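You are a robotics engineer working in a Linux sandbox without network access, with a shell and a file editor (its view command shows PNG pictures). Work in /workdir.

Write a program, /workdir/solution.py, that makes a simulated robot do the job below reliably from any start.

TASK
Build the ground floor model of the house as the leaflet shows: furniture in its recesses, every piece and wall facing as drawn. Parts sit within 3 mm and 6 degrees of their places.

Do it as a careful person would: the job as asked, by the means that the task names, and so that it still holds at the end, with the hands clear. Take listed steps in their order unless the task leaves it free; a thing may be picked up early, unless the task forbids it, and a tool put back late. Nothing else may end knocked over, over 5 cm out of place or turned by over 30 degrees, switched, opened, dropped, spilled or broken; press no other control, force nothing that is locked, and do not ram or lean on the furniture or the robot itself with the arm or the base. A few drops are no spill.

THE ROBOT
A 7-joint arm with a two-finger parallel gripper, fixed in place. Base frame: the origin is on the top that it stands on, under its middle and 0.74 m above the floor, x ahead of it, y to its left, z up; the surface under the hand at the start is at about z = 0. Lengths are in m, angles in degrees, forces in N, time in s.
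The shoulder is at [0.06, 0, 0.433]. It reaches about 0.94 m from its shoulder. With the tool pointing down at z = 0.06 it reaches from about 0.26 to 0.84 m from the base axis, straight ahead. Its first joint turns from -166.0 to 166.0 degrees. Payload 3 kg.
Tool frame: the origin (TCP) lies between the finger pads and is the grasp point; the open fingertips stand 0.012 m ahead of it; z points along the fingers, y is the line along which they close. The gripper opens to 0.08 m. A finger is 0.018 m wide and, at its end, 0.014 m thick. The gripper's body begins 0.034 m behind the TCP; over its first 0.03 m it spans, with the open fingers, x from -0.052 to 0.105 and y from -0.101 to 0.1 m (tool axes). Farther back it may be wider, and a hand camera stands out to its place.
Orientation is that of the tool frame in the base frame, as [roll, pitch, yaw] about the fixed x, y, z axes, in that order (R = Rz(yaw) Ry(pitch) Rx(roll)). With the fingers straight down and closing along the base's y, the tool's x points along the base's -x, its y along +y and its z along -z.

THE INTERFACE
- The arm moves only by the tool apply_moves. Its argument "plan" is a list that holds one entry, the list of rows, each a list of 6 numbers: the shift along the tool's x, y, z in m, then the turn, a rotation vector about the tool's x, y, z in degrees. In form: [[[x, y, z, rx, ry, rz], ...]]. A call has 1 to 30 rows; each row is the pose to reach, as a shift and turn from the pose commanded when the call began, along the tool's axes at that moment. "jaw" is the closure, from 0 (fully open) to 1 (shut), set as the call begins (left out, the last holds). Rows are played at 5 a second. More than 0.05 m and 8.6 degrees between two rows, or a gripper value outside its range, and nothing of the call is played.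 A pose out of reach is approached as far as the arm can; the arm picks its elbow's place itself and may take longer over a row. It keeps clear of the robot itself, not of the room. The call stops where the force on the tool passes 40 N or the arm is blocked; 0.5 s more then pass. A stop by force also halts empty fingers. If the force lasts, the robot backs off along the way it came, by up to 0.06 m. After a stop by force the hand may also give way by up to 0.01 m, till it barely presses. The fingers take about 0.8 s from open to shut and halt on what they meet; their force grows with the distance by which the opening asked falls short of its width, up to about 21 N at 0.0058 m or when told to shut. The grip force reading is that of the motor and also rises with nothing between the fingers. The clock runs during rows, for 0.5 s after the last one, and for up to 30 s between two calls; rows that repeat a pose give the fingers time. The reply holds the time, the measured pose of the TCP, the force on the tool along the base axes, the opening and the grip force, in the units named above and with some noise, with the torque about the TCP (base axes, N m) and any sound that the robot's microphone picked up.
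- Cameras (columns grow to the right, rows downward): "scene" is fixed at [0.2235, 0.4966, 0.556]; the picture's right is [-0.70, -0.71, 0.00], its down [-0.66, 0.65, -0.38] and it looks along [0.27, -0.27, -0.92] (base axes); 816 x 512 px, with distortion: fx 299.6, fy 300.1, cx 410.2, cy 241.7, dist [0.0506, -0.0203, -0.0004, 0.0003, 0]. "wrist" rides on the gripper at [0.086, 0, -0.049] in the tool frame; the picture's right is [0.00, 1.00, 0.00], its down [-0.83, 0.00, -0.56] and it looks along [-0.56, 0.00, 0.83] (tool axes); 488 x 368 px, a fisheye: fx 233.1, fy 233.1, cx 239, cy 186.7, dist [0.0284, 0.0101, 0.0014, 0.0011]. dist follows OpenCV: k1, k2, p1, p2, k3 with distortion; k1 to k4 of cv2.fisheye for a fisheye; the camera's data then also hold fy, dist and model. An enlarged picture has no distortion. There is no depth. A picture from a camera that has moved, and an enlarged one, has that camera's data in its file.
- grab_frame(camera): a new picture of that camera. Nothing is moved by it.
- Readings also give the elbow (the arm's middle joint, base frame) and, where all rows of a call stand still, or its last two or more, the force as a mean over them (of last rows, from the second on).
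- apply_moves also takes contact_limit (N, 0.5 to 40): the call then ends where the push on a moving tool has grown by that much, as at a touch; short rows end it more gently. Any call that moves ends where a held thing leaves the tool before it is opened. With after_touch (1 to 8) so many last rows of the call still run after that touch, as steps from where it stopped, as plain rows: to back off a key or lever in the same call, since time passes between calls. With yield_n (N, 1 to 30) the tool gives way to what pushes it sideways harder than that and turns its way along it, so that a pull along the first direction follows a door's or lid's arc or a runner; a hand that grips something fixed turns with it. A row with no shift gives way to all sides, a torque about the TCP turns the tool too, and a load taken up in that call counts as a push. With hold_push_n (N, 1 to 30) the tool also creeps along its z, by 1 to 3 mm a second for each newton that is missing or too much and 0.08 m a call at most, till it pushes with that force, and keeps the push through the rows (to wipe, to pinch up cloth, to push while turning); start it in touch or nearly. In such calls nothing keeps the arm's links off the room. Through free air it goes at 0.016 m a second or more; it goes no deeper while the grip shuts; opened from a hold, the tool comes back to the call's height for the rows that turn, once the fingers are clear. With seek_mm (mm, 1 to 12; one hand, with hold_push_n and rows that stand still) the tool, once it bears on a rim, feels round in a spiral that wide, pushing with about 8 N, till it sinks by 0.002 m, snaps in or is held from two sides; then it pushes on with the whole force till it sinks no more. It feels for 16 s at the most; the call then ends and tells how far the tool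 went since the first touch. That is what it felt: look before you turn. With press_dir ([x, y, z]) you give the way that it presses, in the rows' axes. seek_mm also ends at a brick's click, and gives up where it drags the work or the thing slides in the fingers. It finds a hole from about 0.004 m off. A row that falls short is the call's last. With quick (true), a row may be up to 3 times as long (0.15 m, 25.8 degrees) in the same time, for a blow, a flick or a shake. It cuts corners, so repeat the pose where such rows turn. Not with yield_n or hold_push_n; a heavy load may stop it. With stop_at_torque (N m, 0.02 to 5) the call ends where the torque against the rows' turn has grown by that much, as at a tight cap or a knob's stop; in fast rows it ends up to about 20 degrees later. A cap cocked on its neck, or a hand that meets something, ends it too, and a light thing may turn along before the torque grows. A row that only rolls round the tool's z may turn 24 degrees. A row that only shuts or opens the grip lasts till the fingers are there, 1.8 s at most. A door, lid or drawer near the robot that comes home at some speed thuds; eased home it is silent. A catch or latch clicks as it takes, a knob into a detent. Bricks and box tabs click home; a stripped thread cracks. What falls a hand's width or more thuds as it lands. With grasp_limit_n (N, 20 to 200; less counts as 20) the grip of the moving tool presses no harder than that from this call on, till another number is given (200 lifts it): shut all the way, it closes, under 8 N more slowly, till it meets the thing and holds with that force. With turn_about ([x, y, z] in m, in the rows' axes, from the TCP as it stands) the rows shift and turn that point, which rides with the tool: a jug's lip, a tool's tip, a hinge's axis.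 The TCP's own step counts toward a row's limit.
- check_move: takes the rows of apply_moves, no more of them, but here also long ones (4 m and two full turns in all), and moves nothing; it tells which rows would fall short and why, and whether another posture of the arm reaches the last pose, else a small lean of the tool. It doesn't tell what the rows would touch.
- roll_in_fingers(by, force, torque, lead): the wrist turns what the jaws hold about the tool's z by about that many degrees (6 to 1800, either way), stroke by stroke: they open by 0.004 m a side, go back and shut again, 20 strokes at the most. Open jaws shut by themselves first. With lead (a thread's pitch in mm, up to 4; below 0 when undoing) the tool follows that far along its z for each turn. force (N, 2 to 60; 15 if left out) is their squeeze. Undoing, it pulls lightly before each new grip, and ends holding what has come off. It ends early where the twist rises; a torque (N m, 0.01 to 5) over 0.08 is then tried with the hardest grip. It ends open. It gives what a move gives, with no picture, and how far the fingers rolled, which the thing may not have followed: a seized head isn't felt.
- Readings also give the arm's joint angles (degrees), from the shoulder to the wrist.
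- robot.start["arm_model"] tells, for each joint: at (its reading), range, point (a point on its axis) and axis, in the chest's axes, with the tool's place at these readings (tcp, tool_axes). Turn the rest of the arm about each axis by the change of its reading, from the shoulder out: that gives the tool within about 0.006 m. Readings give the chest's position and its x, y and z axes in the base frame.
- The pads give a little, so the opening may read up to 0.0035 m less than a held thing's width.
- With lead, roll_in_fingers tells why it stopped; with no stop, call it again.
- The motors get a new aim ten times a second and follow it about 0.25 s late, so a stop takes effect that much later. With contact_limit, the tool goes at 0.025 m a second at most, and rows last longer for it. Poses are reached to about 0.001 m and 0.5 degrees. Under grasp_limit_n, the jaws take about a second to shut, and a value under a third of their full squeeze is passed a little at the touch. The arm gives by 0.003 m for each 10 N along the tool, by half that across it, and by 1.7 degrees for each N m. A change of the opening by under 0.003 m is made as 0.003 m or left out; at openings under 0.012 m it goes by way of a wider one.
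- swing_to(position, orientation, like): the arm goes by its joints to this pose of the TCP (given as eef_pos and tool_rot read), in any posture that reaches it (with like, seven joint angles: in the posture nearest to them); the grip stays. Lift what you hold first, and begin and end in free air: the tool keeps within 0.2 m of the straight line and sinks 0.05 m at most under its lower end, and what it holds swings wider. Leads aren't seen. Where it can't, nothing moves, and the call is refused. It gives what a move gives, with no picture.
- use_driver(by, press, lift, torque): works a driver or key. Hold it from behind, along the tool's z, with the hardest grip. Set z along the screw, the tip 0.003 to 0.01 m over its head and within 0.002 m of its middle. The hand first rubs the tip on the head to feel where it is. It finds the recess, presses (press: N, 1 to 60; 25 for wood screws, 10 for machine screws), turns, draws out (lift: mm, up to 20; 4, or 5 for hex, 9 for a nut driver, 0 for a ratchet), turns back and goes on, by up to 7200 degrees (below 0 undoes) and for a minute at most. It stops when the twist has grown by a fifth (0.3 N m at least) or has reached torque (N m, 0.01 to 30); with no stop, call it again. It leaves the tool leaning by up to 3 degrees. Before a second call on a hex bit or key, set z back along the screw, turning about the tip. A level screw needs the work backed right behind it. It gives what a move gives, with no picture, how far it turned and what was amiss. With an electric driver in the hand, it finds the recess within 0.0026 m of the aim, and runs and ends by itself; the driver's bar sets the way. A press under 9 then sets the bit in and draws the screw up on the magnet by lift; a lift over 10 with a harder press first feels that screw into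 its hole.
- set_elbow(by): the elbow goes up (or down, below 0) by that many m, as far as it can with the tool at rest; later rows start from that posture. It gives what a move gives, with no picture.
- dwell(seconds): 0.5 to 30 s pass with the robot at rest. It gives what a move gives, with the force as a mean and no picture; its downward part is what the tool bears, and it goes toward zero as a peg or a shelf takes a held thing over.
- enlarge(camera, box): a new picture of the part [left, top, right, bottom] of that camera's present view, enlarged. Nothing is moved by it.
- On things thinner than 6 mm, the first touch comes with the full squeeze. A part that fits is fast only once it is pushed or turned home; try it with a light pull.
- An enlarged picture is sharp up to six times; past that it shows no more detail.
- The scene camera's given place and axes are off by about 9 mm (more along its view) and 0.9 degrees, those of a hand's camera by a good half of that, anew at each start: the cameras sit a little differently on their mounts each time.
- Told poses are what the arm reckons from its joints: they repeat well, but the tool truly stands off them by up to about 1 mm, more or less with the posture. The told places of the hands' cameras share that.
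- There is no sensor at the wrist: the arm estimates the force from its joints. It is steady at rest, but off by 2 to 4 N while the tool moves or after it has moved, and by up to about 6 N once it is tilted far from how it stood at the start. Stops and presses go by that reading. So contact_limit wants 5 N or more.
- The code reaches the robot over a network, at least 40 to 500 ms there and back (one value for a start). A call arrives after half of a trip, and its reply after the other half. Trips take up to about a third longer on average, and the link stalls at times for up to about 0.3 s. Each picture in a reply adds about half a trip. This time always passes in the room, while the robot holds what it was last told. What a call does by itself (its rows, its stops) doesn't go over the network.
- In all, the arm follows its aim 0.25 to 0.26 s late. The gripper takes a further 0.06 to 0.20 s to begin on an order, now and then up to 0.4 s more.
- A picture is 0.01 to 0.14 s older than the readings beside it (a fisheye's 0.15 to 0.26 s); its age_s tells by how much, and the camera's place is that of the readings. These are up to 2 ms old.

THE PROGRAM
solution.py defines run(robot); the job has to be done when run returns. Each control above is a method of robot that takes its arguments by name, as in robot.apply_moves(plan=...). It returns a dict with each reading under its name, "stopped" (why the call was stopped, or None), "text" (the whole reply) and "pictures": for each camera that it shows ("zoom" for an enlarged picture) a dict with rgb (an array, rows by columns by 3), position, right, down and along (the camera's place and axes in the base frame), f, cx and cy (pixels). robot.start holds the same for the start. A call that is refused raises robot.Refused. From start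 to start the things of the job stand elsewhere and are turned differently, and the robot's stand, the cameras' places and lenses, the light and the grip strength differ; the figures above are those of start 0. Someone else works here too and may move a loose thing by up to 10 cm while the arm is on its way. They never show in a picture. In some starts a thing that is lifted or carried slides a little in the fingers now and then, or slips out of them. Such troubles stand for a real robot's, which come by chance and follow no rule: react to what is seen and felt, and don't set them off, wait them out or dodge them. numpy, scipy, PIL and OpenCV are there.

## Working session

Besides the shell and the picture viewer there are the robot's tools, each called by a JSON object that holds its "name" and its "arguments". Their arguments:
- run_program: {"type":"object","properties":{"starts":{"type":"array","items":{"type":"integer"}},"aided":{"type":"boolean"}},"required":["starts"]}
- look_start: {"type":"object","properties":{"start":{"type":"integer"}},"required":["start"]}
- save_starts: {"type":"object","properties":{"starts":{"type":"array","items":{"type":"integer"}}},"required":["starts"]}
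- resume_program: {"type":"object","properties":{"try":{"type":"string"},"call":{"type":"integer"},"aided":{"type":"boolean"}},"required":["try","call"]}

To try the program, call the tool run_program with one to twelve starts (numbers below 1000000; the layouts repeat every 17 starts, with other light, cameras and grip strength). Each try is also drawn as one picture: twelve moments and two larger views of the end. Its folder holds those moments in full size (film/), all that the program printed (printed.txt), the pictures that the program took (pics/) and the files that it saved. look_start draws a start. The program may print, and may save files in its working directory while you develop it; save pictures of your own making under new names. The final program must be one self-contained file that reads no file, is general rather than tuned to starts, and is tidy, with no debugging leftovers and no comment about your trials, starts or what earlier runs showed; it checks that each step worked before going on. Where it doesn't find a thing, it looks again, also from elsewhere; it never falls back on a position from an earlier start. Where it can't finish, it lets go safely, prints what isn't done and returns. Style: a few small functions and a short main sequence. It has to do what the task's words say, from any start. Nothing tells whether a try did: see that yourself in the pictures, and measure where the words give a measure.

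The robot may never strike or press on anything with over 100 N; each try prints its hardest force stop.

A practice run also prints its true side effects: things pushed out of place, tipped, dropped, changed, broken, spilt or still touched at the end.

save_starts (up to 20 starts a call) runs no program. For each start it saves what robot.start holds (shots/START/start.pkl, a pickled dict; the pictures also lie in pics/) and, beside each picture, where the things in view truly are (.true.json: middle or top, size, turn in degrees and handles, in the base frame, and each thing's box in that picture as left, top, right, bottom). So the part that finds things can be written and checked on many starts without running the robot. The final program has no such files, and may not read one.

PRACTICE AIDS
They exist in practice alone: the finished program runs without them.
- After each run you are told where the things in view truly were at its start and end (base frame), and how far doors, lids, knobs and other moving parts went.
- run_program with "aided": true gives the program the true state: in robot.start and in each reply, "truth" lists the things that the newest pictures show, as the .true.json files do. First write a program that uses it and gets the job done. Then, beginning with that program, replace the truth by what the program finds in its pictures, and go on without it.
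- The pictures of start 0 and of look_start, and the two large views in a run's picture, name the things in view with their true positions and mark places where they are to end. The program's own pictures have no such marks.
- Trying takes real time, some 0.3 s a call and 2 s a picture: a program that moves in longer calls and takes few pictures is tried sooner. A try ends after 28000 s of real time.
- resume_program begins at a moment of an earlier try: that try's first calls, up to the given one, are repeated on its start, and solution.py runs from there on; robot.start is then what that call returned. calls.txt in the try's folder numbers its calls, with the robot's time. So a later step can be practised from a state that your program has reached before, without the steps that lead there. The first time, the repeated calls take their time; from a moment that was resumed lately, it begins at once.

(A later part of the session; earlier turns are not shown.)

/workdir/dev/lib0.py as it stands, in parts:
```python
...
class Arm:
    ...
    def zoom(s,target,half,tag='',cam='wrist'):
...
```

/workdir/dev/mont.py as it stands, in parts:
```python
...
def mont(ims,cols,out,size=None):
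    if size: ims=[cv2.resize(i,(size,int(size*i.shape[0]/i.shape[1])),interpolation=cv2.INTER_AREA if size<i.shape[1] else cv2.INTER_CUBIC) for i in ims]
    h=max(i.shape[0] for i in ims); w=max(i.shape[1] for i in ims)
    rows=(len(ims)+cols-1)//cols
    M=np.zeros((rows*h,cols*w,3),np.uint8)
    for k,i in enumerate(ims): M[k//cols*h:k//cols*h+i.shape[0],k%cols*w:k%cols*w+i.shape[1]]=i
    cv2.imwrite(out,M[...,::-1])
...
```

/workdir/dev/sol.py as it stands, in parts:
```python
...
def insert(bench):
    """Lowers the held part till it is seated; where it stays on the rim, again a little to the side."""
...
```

{"name": "run_program", "arguments": {"starts": [61,62,63,64,65,66]}}

```text
start 61: the program ran to its end; ended at 1537 s after 507 calls; force stops 0; side effects: none; picture: runs/026_start61/film.png
truly, at the start (base frame, m): model base middle [0.467, 0.317, 0.009], turned -179.0 degrees; front door wall middle [0.127, 0.294, 0.04], turned 0.0 degrees; spine wall middle [0.127, 0.344, 0.04], turned 0.0 degrees; lounge wall middle [0.127, 0.394, 0.04], turned 0.0 degrees; kitchen wall middle [0.755, 0.3, 0.036], turned 0.0 degrees; patio door wall middle [0.755, 0.35, 0.036], turned 0.0 degrees; gable wall middle [0.755, 0.4, 0.036], turned 0.0 degrees; model table middle [0.232, 0.244, 0.023], turned 144.0 degrees; model kitchen middle [0.317, 0.12, 0.017], turned 77.0 degrees; model cabinet middle [0.728, 0.252, 0.037], turned -143.0 degrees; model sofa middle [0.719, 0.126, 0.017], turned 85.0 degrees; model staircase middle [0.784, 0.152, 0.031], turned 158.0 degrees; parts board middle [0.127, 0.289, 0.009], turned 0.0 degrees; leaflet middle [0.502, 0.56, 0.133], turned 6.0 degrees
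truly, at the end (base frame, m): model base middle [0.467, 0.317, 0.009], turned -179.0 degrees; front door wall middle [0.465, 0.393, 0.043], turned -179.0 degrees; spine wall middle [0.466, 0.325, 0.043], turned -179.0 degrees; lounge wall middle [0.467, 0.241, 0.043], turned -179.0 degrees; kitchen wall middle [0.446, 0.359, 0.046], turned -89.0 degrees; patio door wall middle [0.566, 0.319, 0.046], turned -89.0 degrees; gable wall middle [0.366, 0.316, 0.046], turned -89.0 degrees; model table middle [0.515, 0.285, 0.029], turned -179.0 degrees; model kitchen middle [0.513, 0.376, 0.031], turned 1.0 degrees; model cabinet middle [0.45, 0.259, 0.043], turned -179.0 degrees; model sofa middle [0.402, 0.263, 0.031], turned -179.0 degrees; model staircase middle [0.387, 0.358, 0.04], turned -179.0 degrees; leaflet middle [0.502, 0.56, 0.133], turned 6.0 degrees; parts board middle [0.755, 0.295, 0.009], turned 0.0 degrees
sofa: it met something on the way down
sofa: it has slipped out of the fingers
sofa: the arm was stopped on its way
The ground floor is built.

start 62: the program ran to its end; ended at 1252 s after 423 calls; force stops 0; side effects: none; picture: runs/026_start62/film.png
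truly, at the start (base frame, m): model base middle [0.484, 0.242, 0.009], turned 0.0 degrees; front door wall middle [0.178, 0.315, 0.04], turned 6.0 degrees; spine wall middle [0.173, 0.365, 0.04], turned 6.0 degrees; lounge wall middle [0.168, 0.415, 0.04], turned 6.0 degrees; kitchen wall middle [0.753, 0.306, 0.036], turned -2.0 degrees; patio door wall middle [0.754, 0.356, 0.036], turned -2.0 degrees; gable wall middle [0.755, 0.406, 0.036], turned -2.0 degrees; model table middle [0.126, 0.23, 0.023], turned 6.0 degrees; model kitchen middle [0.271, 0.217, 0.025], turned -74.0 degrees; model cabinet middle [0.782, 0.233, 0.037], turned 76.0 degrees; model sofa middle [0.771, 0.16, 0.021], turned -30.0 degrees; model staircase middle [0.878, 0.157, 0.031], turned -136.0 degrees; leaflet middle [0.48, 0.563, 0.133], turned -1.0 degrees; parts board middle [0.178, 0.311, 0.009], turned 6.0 degrees
truly, at the end (base frame, m): model base middle [0.484, 0.242, 0.009], turned 0.0 degrees; front door wall middle [0.484, 0.166, 0.043], turned 0.0 degrees; spine wall middle [0.484, 0.234, 0.043], turned 0.0 degrees; lounge wall middle [0.483, 0.318, 0.043], turned 0.0 degrees; kitchen wall middle [0.504, 0.2, 0.046], turned 90.0 degrees; patio door wall middle [0.384, 0.241, 0.046], turned 90.0 degrees; gable wall middle [0.584, 0.243, 0.046], turned 90.0 degrees; model table middle [0.436, 0.275, 0.029], turned 0.0 degrees; model kitchen middle [0.437, 0.184, 0.031], turned -180.0 degrees; model cabinet middle [0.502, 0.3, 0.043], turned 0.0 degrees; model sofa middle [0.55, 0.296, 0.031], turned 0.0 degrees; model staircase middle [0.563, 0.2, 0.04], turned 0.0 degrees; parts board middle [0.178, 0.311, 0.009], turned 6.0 degrees; parts board middle [0.753, 0.301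, 0.009], turned -2.0 degrees; leaflet middle [0.48, 0.563, 0.133], turned -1.0 degrees
The ground floor is built.

start 63: the program ran to its end; ended at 1349 s after 460 calls; force stops 0; side effects: none; picture: runs/026_start63/film.png
truly, at the start (base frame, m): model base middle [0.459, 0.305, 0.009], turned -2.0 degrees; front door wall middle [0.128, 0.299, 0.04], turned 11.0 degrees; spine wall middle [0.119, 0.348, 0.04], turned 11.0 degrees; lounge wall middle [0.11, 0.397, 0.04], turned 11.0 degrees; kitchen wall middle [0.732, 0.304, 0.036], turned 1.0 degrees; patio door wall middle [0.731, 0.354, 0.036], turned 1.0 degrees; gable wall middle [0.731, 0.404, 0.036], turned 1.0 degrees; model table middle [0.258, 0.168, 0.02], turned 60.0 degrees; model kitchen middle [0.202, 0.231, 0.025], turned 11.0 degrees; model cabinet middle [0.696, 0.138, 0.009], turned 97.0 degrees; model sofa middle [0.631, 0.097, 0.017], turned 63.0 degrees; model staircase middle [0.85, 0.139, 0.026], turned 57.0 degrees; leaflet middle [0.483, 0.566, 0.133], turned 1.0 degrees; parts board middle [0.732, 0.299, 0.009], turned 1.0 degrees; parts board middle [0.129, 0.294, 0.009], turned 11.0 degrees
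truly, at the end (base frame, m): model base middle [0.459, 0.305, 0.009], turned -2.0 degrees; front door wall middle [0.455, 0.229, 0.043], turned -2.0 degrees; spine wall middle [0.458, 0.297, 0.043], turned -2.0 degrees; lounge wall middle [0.461, 0.381, 0.043], turned -2.0 degrees; kitchen wall middle [0.477, 0.262, 0.046], turned 88.0 degrees; patio door wall middle [0.359, 0.309, 0.046], turned 88.0 degrees; gable wall middle [0.558, 0.301, 0.046], turned 88.0 degrees; model table middle [0.412, 0.34, 0.029], turned -2.0 degrees; model kitchen middle [0.409, 0.248, 0.031], turned 178.0 degrees; model cabinet middle [0.479, 0.362, 0.043], turned -2.0 degrees; model sofa middle [0.526, 0.355, 0.031], turned -3.0 degrees; model staircase middle [0.536, 0.26, 0.04], turned -2.0 degrees; leaflet middle [0.483, 0.566, 0.133], turned 1.0 degrees; parts board middle [0.732, 0.299, 0.009], turned 1.0 degrees
The ground floor is built.

start 64: the program ran to its end; ended at 1283 s after 450 calls; force stops 0; side effects: none; picture: runs/026_start64/film.png
truly, at the start (base frame, m): model base middle [0.452, 0.279, 0.009], turned -4.0 degrees; front door wall middle [0.167, 0.296, 0.04], turned -10.0 degrees; spine wall middle [0.176, 0.345, 0.04], turned -10.0 degrees; lounge wall middle [0.184, 0.394, 0.04], turned -10.0 degrees; kitchen wall middle [0.749, 0.283, 0.036], turned -2.0 degrees; patio door wall middle [0.751, 0.333, 0.036], turned -2.0 degrees; gable wall middle [0.752, 0.383, 0.036], turned -2.0 degrees; model table middle [0.094, 0.228, 0.023], turned -10.0 degrees; model kitchen middle [0.242, 0.158, 0.025], turned 79.0 degrees; model cabinet middle [0.644, 0.249, 0.037], turned 59.0 degrees; model sofa middle [0.829, 0.208,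 0.025], turned -17.0 degrees; model staircase middle [0.65, 0.12, 0.013], turned 135.0 degrees; parts board middle [0.166, 0.291, 0.009], turned -10.0 degrees; leaflet middle [0.482, 0.579, 0.133], turned 0.0 degrees
truly, at the end (base frame, m): model base middle [0.452, 0.279, 0.009], turned -4.0 degrees; front door wall middle [0.447, 0.203, 0.043], turned -4.0 degrees; spine wall middle [0.452, 0.271, 0.043], turned -4.0 degrees; lounge wall middle [0.458, 0.355, 0.043], turned -4.0 degrees; kitchen wall middle [0.469, 0.236, 0.046], turned 86.0 degrees; patio door wall middle [0.352, 0.286, 0.046], turned 86.0 degrees; gable wall middle [0.552, 0.272, 0.046], turned 86.0 degrees; model table middle [0.406, 0.316, 0.029], turned -4.0 degrees; model kitchen middle [0.4, 0.225, 0.031], turned 175.0 degrees; model cabinet middle [0.474, 0.336, 0.043], turned -4.0 degrees; model sofa middle [0.521, 0.327, 0.031], turned -5.0 degrees; model staircase middle [0.527, 0.231, 0.04], turned -5.0 degrees; parts board middle [0.749, 0.278, 0.009], turned -2.0 degrees; leaflet middle [0.482, 0.579, 0.133], turned 0.0 degrees; parts board middle [0.166, 0.291, 0.009], turned -10.0 degrees
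The ground floor is built.

start 65: the program ran to its end; ended at 1239 s after 432 calls; force stops 0; side effects: none; picture: runs/026_start65/film.png
truly, at the start (base frame, m): model base middle [0.495, 0.258, 0.009], turned 0.0 degrees; front door wall middle [0.193, 0.298, 0.04], turned -13.0 degrees; spine wall middle [0.204, 0.347, 0.04], turned -13.0 degrees; lounge wall middle [0.215, 0.396, 0.04], turned -13.0 degrees; kitchen wall middle [0.758, 0.298, 0.036], turned -1.0 degrees; patio door wall middle [0.759, 0.348, 0.036], turned -1.0 degrees; gable wall middle [0.759, 0.398, 0.036], turned -1.0 degrees; model table middle [0.117, 0.233, 0.023], turned -13.0 degrees; model kitchen middle [0.234, 0.136, 0.022], turned 79.0 degrees; model cabinet middle [0.699, 0.126, 0.029], turned 4.0 degrees; model sofa middle [0.792, 0.217, 0.025], turned -146.0 degrees; model staircase middle [0.881, 0.181, 0.034], turned 50.0 degrees
truly, at the end (base frame, m): model base middle [0.495, 0.258, 0.009], turned 0.0 degrees; front door wall middle [0.495, 0.182, 0.043], turned 0.0 degrees; spine wall middle [0.495, 0.25, 0.043], turned 0.0 degrees; lounge wall middle [0.495, 0.334, 0.043], turned 0.0 degrees; kitchen wall middle [0.516, 0.216, 0.046], turned 90.0 degrees; patio door wall middle [0.395, 0.258, 0.046], turned 90.0 degrees; gable wall middle [0.595, 0.258, 0.046], turned 90.0 degrees; model table middle [0.447, 0.291, 0.029], turned 0.0 degrees; model kitchen middle [0.447, 0.2, 0.031], turned 180.0 degrees; model cabinet middle [0.513, 0.315, 0.043], turned 0.0 degrees; model sofa middle [0.561, 0.311, 0.031], turned 0.0 degrees; model staircase middle [0.574, 0.216, 0.04], turned 0.0 degrees; parts board middle [0.192, 0.293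, 0.009], turned -13.0 degrees; leaflet middle [0.491, 0.564, 0.133], turned -3.0 degrees; parts board middle [0.758, 0.293, 0.009], turned -1.0 degrees
The ground floor is built.

start 66: the program ran to its end; ended at 1356 s after 470 calls; force stops 0; side effects: none; picture: runs/026_start66/film.png
truly, at the start (base frame, m): model base middle [0.287, 0.401, 0.009], turned -176.0 degrees; front door wall middle [0.274, 0.71, 0.04], turned -61.0 degrees; spine wall middle [0.318, 0.734, 0.04], turned -61.0 degrees; lounge wall middle [0.362, 0.758, 0.04], turned -61.0 degrees; kitchen wall middle [0.3, 0.145, 0.036], turned -90.0 degrees; patio door wall middle [0.35, 0.145, 0.036], turned -90.0 degrees; gable wall middle [0.4, 0.145, 0.036], turned -90.0 degrees; model table middle [0.175, 0.724, 0.023], turned -61.0 degrees; model kitchen middle [0.264, 0.588, 0.025], turned -174.0 degrees; model cabinet middle [0.259, 0.292, 0.02], turned -3.0 degrees; model sofa middle [0.21, 0.169, 0.025], turned -138.0 degrees; model staircase middle [0.267, 0.015, 0.032], turned 162.0 degrees; parts board middle [0.27, 0.708, 0.009], turned -61.0 degrees
truly, at the end (base frame, m): model base middle [0.287, 0.401, 0.009], turned -176.0 degrees; front door wall middle [0.281, 0.477, 0.043], turned -176.0 degrees; spine wall middle [0.286, 0.409, 0.043], turned -176.0 degrees; lounge wall middle [0.292, 0.325, 0.043], turned -176.0 degrees; kitchen wall middle [0.263, 0.441, 0.046], turned -86.0 degrees; patio door wall middle [0.386, 0.408, 0.046], turned -86.0 degrees; gable wall middle [0.186, 0.395, 0.046], turned -86.0 degrees; model table middle [0.337, 0.371, 0.029], turned 4.0 degrees; model kitchen middle [0.33, 0.462, 0.031], turned 4.0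 degrees; model cabinet middle [0.273, 0.342, 0.043], turned -176.0 degrees; model sofa middle [0.225, 0.344, 0.031], turned -176.0 degrees; model staircase middle [0.206, 0.437, 0.04], turned -176.0 degrees; leaflet middle [0.572, 0.465, 0.133], turned -90.0 degrees; parts board middle [0.27, 0.708, 0.009], turned -61.0 degrees; parts board middle [0.295, 0.145, 0.009], turned -90.0 degrees
The ground floor is built.
```

```bash
cd /workdir; ls runs/026_start61 runs/026_start61/film | head -40; grep -n -i 'stop\|thud' runs/026_start61/calls.txt | head -20; head -c 600 runs/026_start61/calls.txt
```

```text
runs/026_start61:
calls.txt
film
film.png
pics
printed.txt
solution.py

runs/026_start61/film:
00_0s.png
01_45s.png
02_105s.png
03_162s.png
04_245s.png
05_342s.png
06_503s.png
07_700s.png
08_968s.png
09_1138s.png
10_1346s.png
11_1537s.png
1 5.4 s apply_moves
2 7.1 s swing_to
3 8.4 s dwell
4 8.8 s enlarge
5 12.9 s apply_moves
6 13.3 s enlarge
7 17.9 s apply_moves
8 18.2 s enlarge
9 22.8 s apply_moves
10 23.2 s enlarge
11 27.3 s apply_moves
12 28.9 s swing_to
13 30.2 s dwell
14 30.6 s enlarge
15 37.8 s apply_moves
16 44.7 s apply_moves
17 46.4 s apply_moves
18 46.8 s enlarge
19 52.1 s apply_moves
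20 53.5 s swing_to
21 54.9 s dwell
22 55.3 s enlarge
23 60.7 s apply_moves
24 62.3 s swing_to
25 63.7 s dwell
26 64.1 s enlarge
27 80.4 s apply_moves
28 81.8 s swing_to
29 83.2 s dwell
30 83.6 s enlarge
31 90.8 s apply_moves
32 97.7 s ap
```

View /workdir/runs/026_start61/film.png

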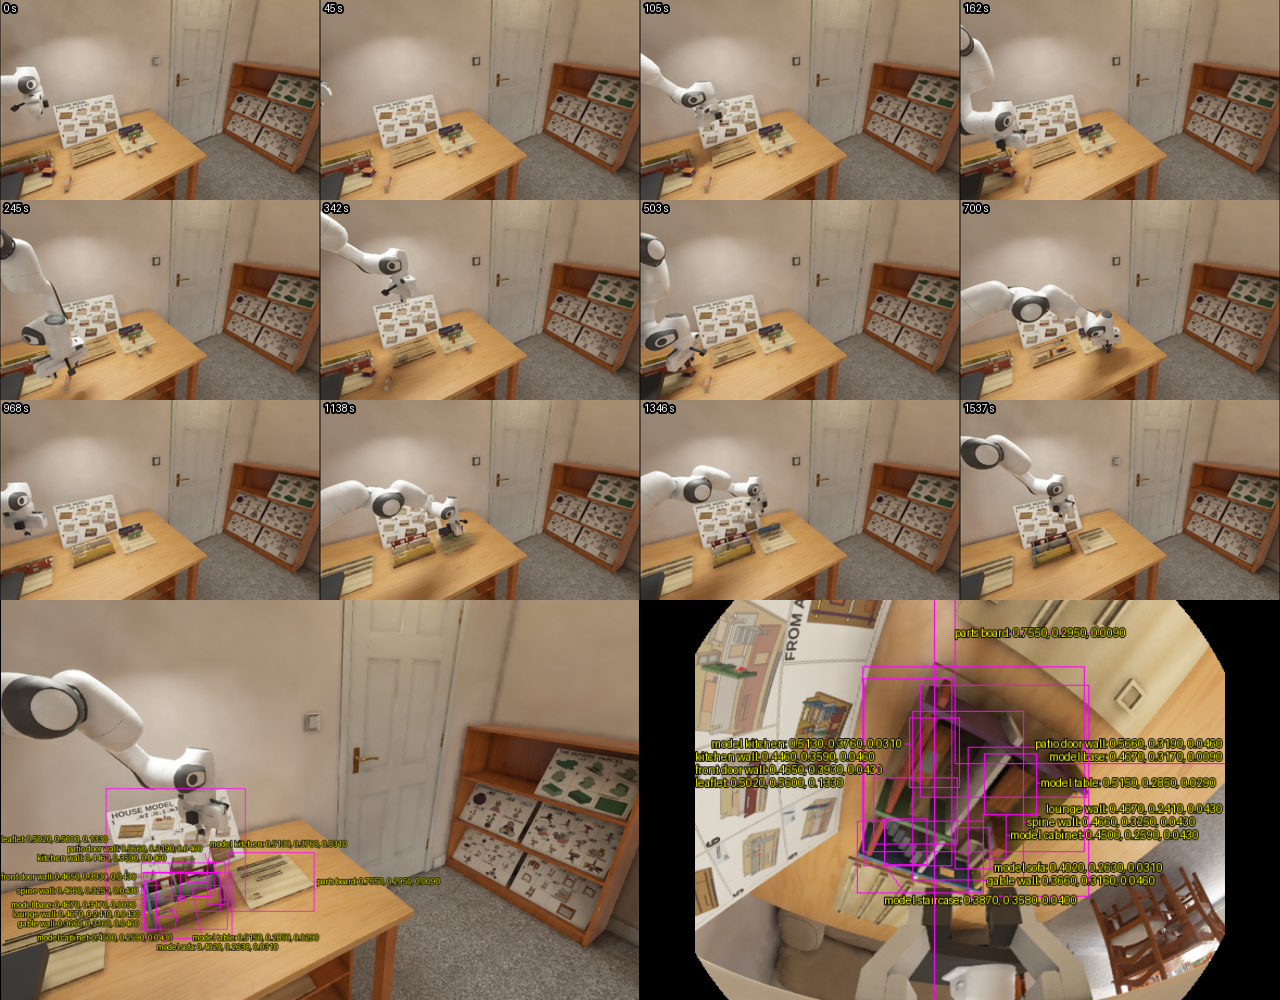

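```bash
cd /workdir && sed -n 84,135p runs/026_start61/calls.txt | awk '{printf "%s:%s:%s  ", $1,$2,substr($4,1,5)} NR%6==0 {print ""}'; echo; ls runs/026_start61/pics | sed -n 40,75p | tr '\n' ' '; cat runs/026_start61/printed.txt
```

```text
84:274.9:enlar  85:283.2:apply  86:289.8:apply  87:291.4:swing  88:292.8:dwell  89:293.1:enlar  
90:297.1:apply  91:299.5:apply  92:302.4:apply  93:308.3:apply  94:310.1:swing  95:311.4:dwell  
96:311.8:enlar  97:316.1:apply  98:320.7:apply  99:324.3:apply  100:324.7:enlar  101:328.9:apply  
102:329.3:enlar  103:333.9:apply  104:335.6:swing  105:337.0:dwell  106:337.4:enlar  107:342.4:apply  
108:342.8:enlar  109:346.8:apply  110:348.1:swing  111:349.5:dwell  112:349.8:enlar  113:357.0:apply  
114:363.9:apply  115:365.2:apply  116:365.5:enlar  117:371.0:apply  118:372.5:swing  119:373.9:dwell  
120:374.2:enlar  121:379.6:apply  122:381.3:swing  123:382.7:dwell  124:383.1:enlar  125:397.8:apply  
126:399.3:swing  127:400.7:dwell  128:401.1:enlar  129:408.3:apply  130:415.2:apply  131:422.1:apply  
132:423.4:apply  133:426.1:swing  134:427.5:dwell  135:427.9:enlar  
088_zoom.png 092_zoom.json 092_zoom.png 098_zoom.json 098_zoom.png 102_zoom.json 102_zoom.png 108_zoom.json 108_zoom.png 114_zoom.json 114_zoom.png 122_zoom.json 122_zoom.png 126_zoom.json 126_zoom.png 129_zoom.json 129_zoom.png 133_zoom.json 133_zoom.png 136_zoom.json 136_zoom.png 140_zoom.json 140_zoom.png 145_zoom.json 145_zoom.png 149_zoom.json 149_zoom.png 153_zoom.json 153_zoom.png 158_zoom.json 158_zoom.png 166_zoom.json 166_zoom.png 172_zoom.json 172_zoom.png 176_zoom.json sofa: it met something on the way down
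sofa: it has slipped out of the fingers
sofa: the arm was stopped on its way
The ground floor is built.
```

{"name": "run_program", "arguments": {"starts": [67,68,69,70,71,72]}}

```text
start 67: the program ran to its end; ended at 1678 s after 558 calls; force stops 0; side effects: none; picture: runs/027_start67/film.png
truly, at the start (base frame, m): model base middle [0.479, 0.293, 0.009], turned 89.0 degrees; front door wall middle [0.204, 0.301, 0.04], turned -12.0 degrees; spine wall middle [0.215, 0.35, 0.04], turned -12.0 degrees; lounge wall middle [0.225, 0.399, 0.04], turned -12.0 degrees; kitchen wall middle [0.784, 0.318, 0.036], turned 4.0 degrees; patio door wall middle [0.78, 0.368, 0.036], turned 4.0 degrees; gable wall middle [0.777, 0.417, 0.036], turned 4.0 degrees; model table middle [0.128, 0.236, 0.023], turned -12.0 degrees; model kitchen middle [0.285, 0.232, 0.025], turned -70.0 degrees; model cabinet middle [0.766, 0.142, 0.009], turned -76.0 degrees; model sofa middle [0.817, 0.194, 0.025], turned -177.0 degrees; model staircase middle [0.644, 0.108, 0.026], turned 49.0 degrees; leaflet middle [0.517, 0.566, 0.133], turned 1.0 degrees; parts board middle [0.784, 0.313, 0.009], turned 4.0 degrees
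truly, at the end (base frame, m): model base middle [0.479, 0.293, 0.009], turned 89.0 degrees; front door wall middle [0.555, 0.291, 0.043], turned 89.0 degrees; spine wall middle [0.487, 0.293, 0.043], turned 89.0 degrees; lounge wall middle [0.403, 0.295, 0.043], turned 89.0 degrees; kitchen wall middle [0.522, 0.312, 0.046], turned 179.0 degrees; patio door wall middle [0.477, 0.193, 0.046], turned 179.0 degrees; gable wall middle [0.481, 0.393, 0.046], turned 178.0 degrees; model table middle [0.445, 0.246, 0.029], turned 89.0 degrees; model kitchen middle [0.535, 0.244, 0.031], turned -91.0 degrees; model cabinet middle [0.422, 0.313, 0.043], turned 89.0 degrees; model sofa middle [0.427, 0.36, 0.031], turned 89.0 degrees; model staircase middle [0.523, 0.371, 0.04], turned 88.0 degrees; leaflet middle [0.517, 0.566, 0.133], turned 1.0 degrees; parts board middle [0.784, 0.313, 0.009], turned 4.0 degrees; parts board middle [0.203, 0.296, 0.009], turned -12.0 degrees
sofa: it is not seated
table: it met something on the way down
front door wall: the arm was stopped on its way
front door wall: it has slipped out of the fingers
The ground floor is built.

start 68: the program ran to its end; ended at 1237 s after 432 calls; force stops 0; side effects: none; picture: runs/027_start68/film.png
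truly, at the start (base frame, m): model base middle [0.433, 0.259, 0.009], turned 93.0 degrees; front door wall middle [0.104, 0.322, 0.04], turned -2.0 degrees; spine wall middle [0.106, 0.372, 0.04], turned -2.0 degrees; lounge wall middle [0.107, 0.422, 0.04], turned -2.0 degrees; kitchen wall middle [0.681, 0.309, 0.036], turned -2.0 degrees; patio door wall middle [0.683, 0.359, 0.036], turned -2.0 degrees; gable wall middle [0.685, 0.409, 0.036], turned -2.0 degrees; model table middle [0.042, 0.244, 0.023], turned -2.0 degrees; model kitchen middle [0.204, 0.122, 0.017], turned -44.0 degrees; model cabinet middle [0.658, 0.14, 0.029], turned -65.0 degrees; model sofa middle [0.779, 0.154, 0.02], turned -10.0 degrees; model staircase middle [0.78, 0.224, 0.034], turned -6.0 degrees; parts board middle [0.68, 0.304, 0.009], turned -2.0 degrees
truly, at the end (base frame, m): model base middle [0.433, 0.259, 0.009], turned 93.0 degrees; front door wall middle [0.509, 0.262, 0.043], turned 93.0 degrees; spine wall middle [0.441, 0.258, 0.043], turned 93.0 degrees; lounge wall middle [0.357, 0.255, 0.043], turned 93.0 degrees; kitchen wall middle [0.475, 0.28, 0.046], turned -177.0 degrees; patio door wall middle [0.438, 0.159, 0.046], turned -177.0 degrees; gable wall middle [0.429, 0.358, 0.046], turned -177.0 degrees; model table middle [0.403, 0.209, 0.029], turned -87.0 degrees; model kitchen middle [0.493, 0.214, 0.031], turned -87.0 degrees; model cabinet middle [0.375, 0.274, 0.043], turned 92.0 degrees; model sofa middle [0.377, 0.322, 0.031], turned 92.0 degrees; model staircase middle [0.471, 0.339, 0.04], turned 92.0 degrees; parts board middle [0.68, 0.304, 0.009], turned -3.0 degrees; leaflet middle [0.418, 0.578, 0.133], turned 2.0 degrees
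The ground floor is built.

start 69: the program ran to its end; ended at 2347 s after 771 calls; force stops 0; side effects: house sofa on the floor; picture: runs/027_start69/film.png
truly, at the start (base frame, m): model base middle [0.491, 0.097, 0.009], turned -131.0 degrees; front door wall middle [0.718, 0.326, 0.04], turned -158.0 degrees; spine wall middle [0.736, 0.279, 0.04], turned -158.0 degrees; lounge wall middle [0.754, 0.233, 0.04], turned -158.0 degrees; kitchen wall middle [0.302, -0.112, 0.036], turned -136.0 degrees; patio door wall middle [0.337, -0.148, 0.036], turned -136.0 degrees; gable wall middle [0.372, -0.184, 0.036], turned -136.0 degrees; model table middle [0.744, 0.422, 0.023], turned -158.0 degrees; model kitchen middle [0.593, 0.389, 0.025], turned 143.0 degrees; model cabinet middle [0.27, -0.091, 0.037], turned -29.0 degrees; model sofa middle [0.186, -0.046, 0.025], turned 136.0 degrees; model staircase middle [0.269, 0.001, 0.034], turned 176.0 degrees; leaflet middle [0.737, -0.067, 0.133], turned -134.0 degrees; parts board middle [0.298, -0.109, 0.009], turned -136.0 degrees
truly, at the end (base frame, m): model base middle [0.491, 0.097, 0.009], turned -131.0 degrees; front door wall middle [0.718, 0.326, 0.04], turned -158.0 degrees; spine wall middle [0.736, 0.279, 0.04], turned -158.0 degrees; lounge wall middle [0.754, 0.233, 0.04], turned -158.0 degrees; kitchen wall middle [0.302, -0.112, 0.036], turned -136.0 degrees; patio door wall middle [0.337, -0.148, 0.036], turned -136.0 degrees; gable wall middle [0.372, -0.184, 0.036], turned -136.0 degrees; model table middle [0.744, 0.422, 0.023], turned -158.0 degrees; model kitchen middle [0.593, 0.389, 0.025], turned 143.0 degrees; model cabinet middle [0.27, -0.091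, 0.037], turned -29.0 degrees; model staircase middle [0.269, 0.001, 0.034], turned 176.0 degrees; parts board middle [0.716, 0.33, 0.009], turned -158.0 degrees; leaflet middle [0.828, 0.015, 0.133], turned -125.0 degrees
sofa: there is no way to its place
sofa: it is not to be found
sofa: it is not to be found
sofa: it is not to be found
sofa: it is not to be found
Stopped: the sofa could not be put in
Not in place: sofa, table, cabinet, kitchen, staircase, lounge wall, spine wall, front door wall, kitchen wall, patio door wall, gable wall

start 70: the program ran to its end; ended at 1885 s after 615 calls; force stops 0; side effects: none; picture: runs/027_start70/film.png
truly, at the start (base frame, m): model base middle [0.378, 0.322, 0.009], turned -6.0 degrees; front door wall middle [0.021, 0.342, 0.04], turned 0.0 degrees; spine wall middle [0.021, 0.392, 0.04], turned 0.0 degrees; lounge wall middle [0.021, 0.442, 0.04], turned 0.0 degrees; kitchen wall middle [0.655, 0.3, 0.036], turned 0.0 degrees; patio door wall middle [0.655, 0.35, 0.036], turned 0.0 degrees; gable wall middle [0.655, 0.4, 0.036], turned 0.0 degrees; model table middle [-0.038, 0.262, 0.023], turned 0.0 degrees; model kitchen middle [0.192, 0.081, 0.017], turned 177.0 degrees; model cabinet middle [0.744, 0.176, 0.037], turned 104.0 degrees; model sofa middle [0.575, 0.164, 0.023], turned -65.0 degrees; model staircase middle [0.668, 0.14, 0.026], turned -81.0 degrees; parts board middle [0.021, 0.337, 0.009], turned 0.0 degrees; leaflet middle [0.394, 0.576, 0.133], turned 3.0 degrees
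truly, at the end (base frame, m): model base middle [0.378, 0.322, 0.009], turned -6.0 degrees; front door wall middle [0.37, 0.247, 0.043], turned -6.0 degrees; spine wall middle [0.377, 0.315, 0.043], turned -6.0 degrees; lounge wall middle [0.386, 0.398, 0.043], turned -6.0 degrees; kitchen wall middle [0.394, 0.279, 0.046], turned 84.0 degrees; patio door wall middle [0.279, 0.333, 0.046], turned 84.0 degrees; gable wall middle [0.478, 0.313, 0.046], turned 84.0 degrees; model table middle [0.333, 0.36, 0.029], turned 174.0 degrees; model kitchen middle [0.325, 0.269, 0.031], turned 174.0 degrees; model cabinet middle [0.402, 0.378, 0.043], turned -5.0 degrees; model sofa middle [0.449, 0.368, 0.031], turned -6.0 degrees; model staircase middle [0.453, 0.273, 0.04], turned -6.0 degrees; leaflet middle [0.394, 0.576, 0.133], turned 3.0 degrees; parts board middle [0.655, 0.295, 0.009], turned 0.0 degrees
kitchen: the arm was stopped on its way
kitchen: it has slipped out of the fingers
kitchen: the hand is empty
kitchen: it has slipped out of the fingers
kitchen: the hand is empty
kitchen: it has slipped out of the fingers
kitchen: it has moved
staircase: the arm was stopped on its way
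staircase: it has slipped out of the fingers
kitchen wall: it is not seated
patio door wall: it is not seated
gable wall: it is not seated
The ground floor is built.

start 71: the program ran to its end; ended at 1266 s after 395 calls; force stops 0; side effects: none; picture: runs/027_start71/film.png
truly, at the start (base frame, m): model base middle [0.524, 0.083, 0.009], turned 49.0 degrees; front door wall middle [0.749, 0.316, 0.04], turned -126.0 degrees; spine wall middle [0.789, 0.287, 0.04], turned -126.0 degrees; lounge wall middle [0.83, 0.258, 0.04], turned -126.0 degrees; kitchen wall middle [0.31, -0.12, 0.036], turned -135.0 degrees; patio door wall middle [0.345, -0.156, 0.036], turned -135.0 degrees; gable wall middle [0.381, -0.191, 0.036], turned -135.0 degrees; model table middle [0.719, 0.412, 0.023], turned -126.0 degrees; model kitchen middle [0.608, 0.278, 0.025], turned 133.0 degrees; model cabinet middle [0.288, 0.084, 0.029], turned -148.0 degrees; model sofa middle [0.208, 0.107, 0.017], turned -174.0 degrees; model staircase middle [0.269, -0.033, 0.034], turned -50.0 degrees
truly, at the end (base frame, m): model base middle [0.524, 0.083, 0.009], turned 49.0 degrees; front door wall middle [0.581, 0.033, 0.043], turned 49.0 degrees; spine wall middle [0.53, 0.078, 0.043], turned 49.0 degrees; lounge wall middle [0.467, 0.134, 0.043], turned 49.0 degrees; kitchen wall middle [0.569, 0.071, 0.046], turned 139.0 degrees; patio door wall middle [0.458, 0.008, 0.046], turned 139.0 degrees; gable wall middle [0.59, 0.159, 0.046], turned 139.0 degrees; model table middle [0.467, 0.068, 0.029], turned 49.0 degrees; model kitchen middle [0.536, 0.009, 0.031], turned -131.0 degrees; model cabinet middle [0.492, 0.135, 0.043], turned 48.0 degrees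; model sofa middle [0.528, 0.168, 0.031], turned 48.0 degrees; model staircase middle [0.608, 0.114, 0.04], turned 48.0 degrees; parts board middle [0.307, -0.117, 0.009], turned -135.0 degrees; leaflet middle [0.741, -0.062, 0.133], turned -132.0 degrees
The ground floor is built.

start 72: the program ran to its end; ended at 1331 s after 437 calls; force stops 0; side effects: none; picture: runs/027_start72/film.png
truly, at the start (base frame, m): model base middle [0.478, 0.248, 0.009], turned -75.0 degrees; front door wall middle [0.157, 0.309, 0.04], turned -7.0 degrees; spine wall middle [0.163, 0.358, 0.04], turned -7.0 degrees; lounge wall middle [0.17, 0.408, 0.04], turned -7.0 degrees; kitchen wall middle [0.742, 0.305, 0.036], turned -1.0 degrees; patio door wall middle [0.744, 0.355, 0.036], turned -1.0 degrees; gable wall middle [0.745, 0.405, 0.036], turned -1.0 degrees; model table middle [0.087, 0.237, 0.023], turned -7.0 degrees; model kitchen middle [0.237, 0.193, 0.025], turned 44.0 degrees; model cabinet middle [0.657, 0.141, 0.029], turned -128.0 degrees; model sofa middle [0.771, 0.258, 0.025], turned 122.0 degrees; model staircase middle [0.852, 0.211, 0.034], turned -88.0 degrees
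truly, at the end (base frame, m): model base middle [0.478, 0.248, 0.009], turned -75.0 degrees; front door wall middle [0.405, 0.229, 0.043], turned -75.0 degrees; spine wall middle [0.47, 0.246, 0.043], turned -75.0 degrees; lounge wall middle [0.552, 0.268, 0.043], turned -75.0 degrees; kitchen wall middle [0.443, 0.219, 0.046], turned 15.0 degrees; patio door wall middle [0.452, 0.345, 0.046], turned 15.0 degrees; gable wall middle [0.504, 0.152, 0.046], turned 15.0 degrees; model table middle [0.497, 0.304, 0.029], turned -75.0 degrees; model kitchen middle [0.409, 0.279, 0.031], turned 105.0 degrees; model cabinet middle [0.539, 0.246, 0.043], turned -75.0 degrees; model sofa middle [0.546, 0.199, 0.031], turned -75.0 degrees; model staircase middle [0.457, 0.161, 0.04], turned -75.0 degrees; parts board middle [0.156, 0.304, 0.009], turned -7.0 degrees; parts board middle [0.742, 0.3, 0.009], turned -1.0 degrees; leaflet middle [0.463, 0.569, 0.133], turned -3.0 degrees
sofa: it has moved
The ground floor is built.
```

View /workdir/runs/027_start69/film.png

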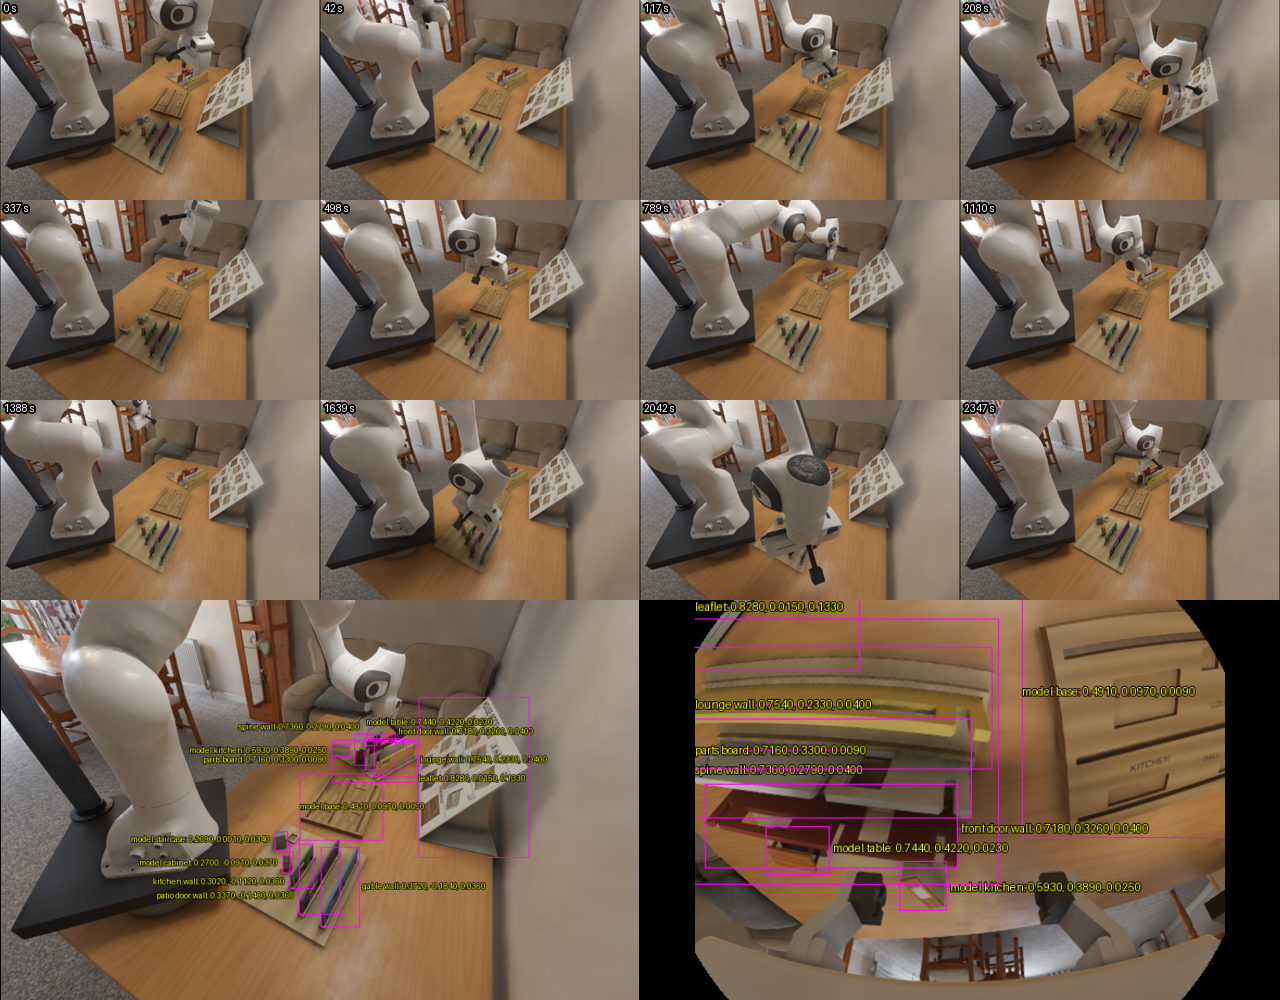

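```bash
cd /workdir; sed -n 1,150p runs/027_start69/calls.txt | awk '{printf "%s:%s:%s  ", $1,$2,substr($4,1,5)} NR%8==0 {print ""}'; echo; ls runs/027_start69/pics/*.png | head -50 | xargs -n1 basename | tr '\n' ' '; cat dev/mont.py
```

```text
1:5.3:apply  2:5.5:enlar  3:9.6:apply  4:9.8:enlar  5:14.7:apply  6:16.5:swing  7:17.7:dwell  8:17.8:enlar  
9:21.9:apply  10:22.1:enlar  11:25.9:apply  12:27.3:swing  13:28.5:dwell  14:28.6:enlar  15:35.5:apply  16:42.0:apply  
17:42.2:enlar  18:47.2:apply  19:48.5:swing  20:49.7:dwell  21:49.9:enlar  22:54.7:apply  23:56.0:swing  24:57.1:dwell  
25:57.3:enlar  26:72.6:apply  27:73.9:swing  28:75.1:dwell  29:75.2:enlar  30:82.2:apply  31:88.8:apply  32:95.5:apply  
33:96.4:apply  34:99.2:swing  35:100.3:dwell  36:100.5:enlar  37:107.4:apply  38:109.7:apply  39:109.9:enlar  40:116.8:apply  
41:118.0:apply  42:119.6:swing  43:120.7:dwell  44:120.9:enlar  45:145.3:apply  46:145.5:enlar  47:152.4:apply  48:153.9:apply  
49:155.3:swing  50:156.5:dwell  51:156.6:enlar  52:168.2:apply  53:170.7:apply  54:170.8:enlar  55:177.7:apply  56:182.0:apply  
57:182.2:enlar  58:191.8:apply  59:192.0:enlar  60:197.9:apply  61:198.1:enlar  62:207.8:apply  63:208.0:enlar  64:215.0:apply  
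65:216.7:apply  66:218.1:swing  67:219.2:dwell  68:219.4:enlar  69:227.4:apply  70:231.1:apply  71:232.8:swing  72:234.0:dwell  
73:234.2:enlar  74:243.2:apply  75:243.3:enlar  76:250.3:apply  77:253.0:apply  78:253.1:enlar  79:261.2:apply  80:265.1:apply  
81:267.1:swing  82:268.3:dwell  83:268.4:enlar  84:276.3:apply  85:277.5:swing  86:278.6:dwell  87:278.8:enlar  88:285.8:apply  
89:286.9:apply  90:288.2:swing  91:289.4:dwell  92:289.6:enlar  93:298.1:apply  94:298.2:enlar  95:305.2:apply  96:308.9:apply  
97:309.0:enlar  98:316.9:apply  99:323.4:apply  100:325.4:swing  101:326.5:dwell  102:326.7:enlar  103:330.0:apply  104:331.3:swing  
105:332.4:dwell  106:332.6:enlar  107:336.7:apply  108:338.1:swing  109:339.3:dwell  110:339.4:enlar  111:342.9:apply  112:344.4:swing  
113:345.6:dwell  114:345.7:enlar  115:352.6:apply  116:358.5:apply  117:359.7:swing  118:360.9:dwell  119:361.0:enlar  120:365.7:apply  
121:367.1:swing  122:368.2:dwell  123:368.4:enlar  124:373.9:apply  125:375.3:swing  126:376.4:dwell  127:376.6:enlar  128:390.8:apply  
129:392.2:swing  130:393.4:dwell  131:393.6:enlar  132:400.6:apply  133:402.7:apply  134:404.1:swing  135:405.3:dwell  136:405.4:enlar  
137:424.4:apply  138:431.2:apply  139:435.8:apply  140:436.0:enlar  141:439.4:apply  142:441.9:apply  143:444.8:apply  144:449.1:apply  
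145:456.0:apply  146:458.2:apply  147:459.9:swing  148:461.0:dwell  149:461.2:enlar  150:467.1:apply  
000_scene.png 000_wrist.png 003_zoom.png 005_zoom.png 010_zoom.png 013_zoom.png 018_zoom.png 023_zoom.png 028_zoom.png 033_zoom.png 038_zoom.png 048_zoom.png 052_zoom.png 058_zoom.png 061_zoom.png 067_zoom.png 071_zoom.png 075_zoom.png 078_zoom.png 080_zoom.png 083_zoom.png 089_zoom.png 095_zoom.png 097_zoom.png 101_zoom.png 107_zoom.png 112_zoom.png 117_zoom.png 120_zoom.png 123_zoom.png 129_zoom.png 133_zoom.png 138_zoom.png 142_zoom.png 148_zoom.png 152_zoom.png 156_zoom.png 161_zoom.png 166_zoom.png 171_zoom.png 181_zoom.png 183_zoom.png 192_zoom.png 195_zoom.png 201_zoom.png 206_zoom.png 209_zoom.png 212_zoom.png 214_zoom.png 220_zoom.png import pickle,sys,cv2,numpy as np
def mont(ims,cols,out,size=None):
    if size: ims=[cv2.resize(i,(size,int(size*i.shape[0]/i.shape[1])),interpolation=cv2.INTER_AREA if size<i.shape[1] else cv2.INTER_CUBIC) for i in ims]
    h=max(i.shape[0] for i in ims); w=max(i.shape[1] for i in ims)
    rows=(len(ims)+cols-1)//cols
    M=np.zeros((rows*h,cols*w,3),np.uint8)
    for k,i in enumerate(ims): M[k//cols*h:k//cols*h+i.shape[0],k%cols*w:k%cols*w+i.shape[1]]=i
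    cv2.imwrite(out,M[...,::-1])
if __name__=='__main__':
    S=pickle.load(open(sys.argv[1],'rb')); idx=eval(sys.argv[2]); cols=int(sys.argv[3]); size=int(sys.argv[4]) if len(sys.argv)>4 else None
    ims=[]
    for i in idx:
        im=np.ascontiguousarray(S[i]['rgb'][::-1,::-1]); cv2.putText(im,str(i),(5,20),0,0.6,(0,255,255),2); ims.append(im)
    mont(ims,cols,'/workdir/pics/a.png',size)
```

```bash
cd /workdir && ls runs/027_start69/film; python3 - <<'E'
import cv2,glob,numpy as np,sys
sys.path.insert(0,'dev'); from mont import mont
f=sorted(glob.glob('runs/027_start69/film/*'))
mont([cv2.imread(x)[...,::-1] for x in f[2:6]],2,'pics/b.png',640)
p=sorted(glob.glob('runs/027_start69/pics/*zoom.png'))[:24]; ims=[]
for x in p:
    im=np.ascontiguousarray(cv2.imread(x)[...,::-1]); cv2.putText(im,x[-12:-9],(5,40),0,1.3,(0,255,255),3); ims.append(im)
mont(ims,6,'pics/a.png',230)
E
```

```text
00_0s.png
01_42s.png
02_117s.png
03_208s.png
04_337s.png
05_498s.png
06_789s.png
07_1110s.png
08_1388s.png
09_1639s.png
10_2042s.png
11_2347s.png
```

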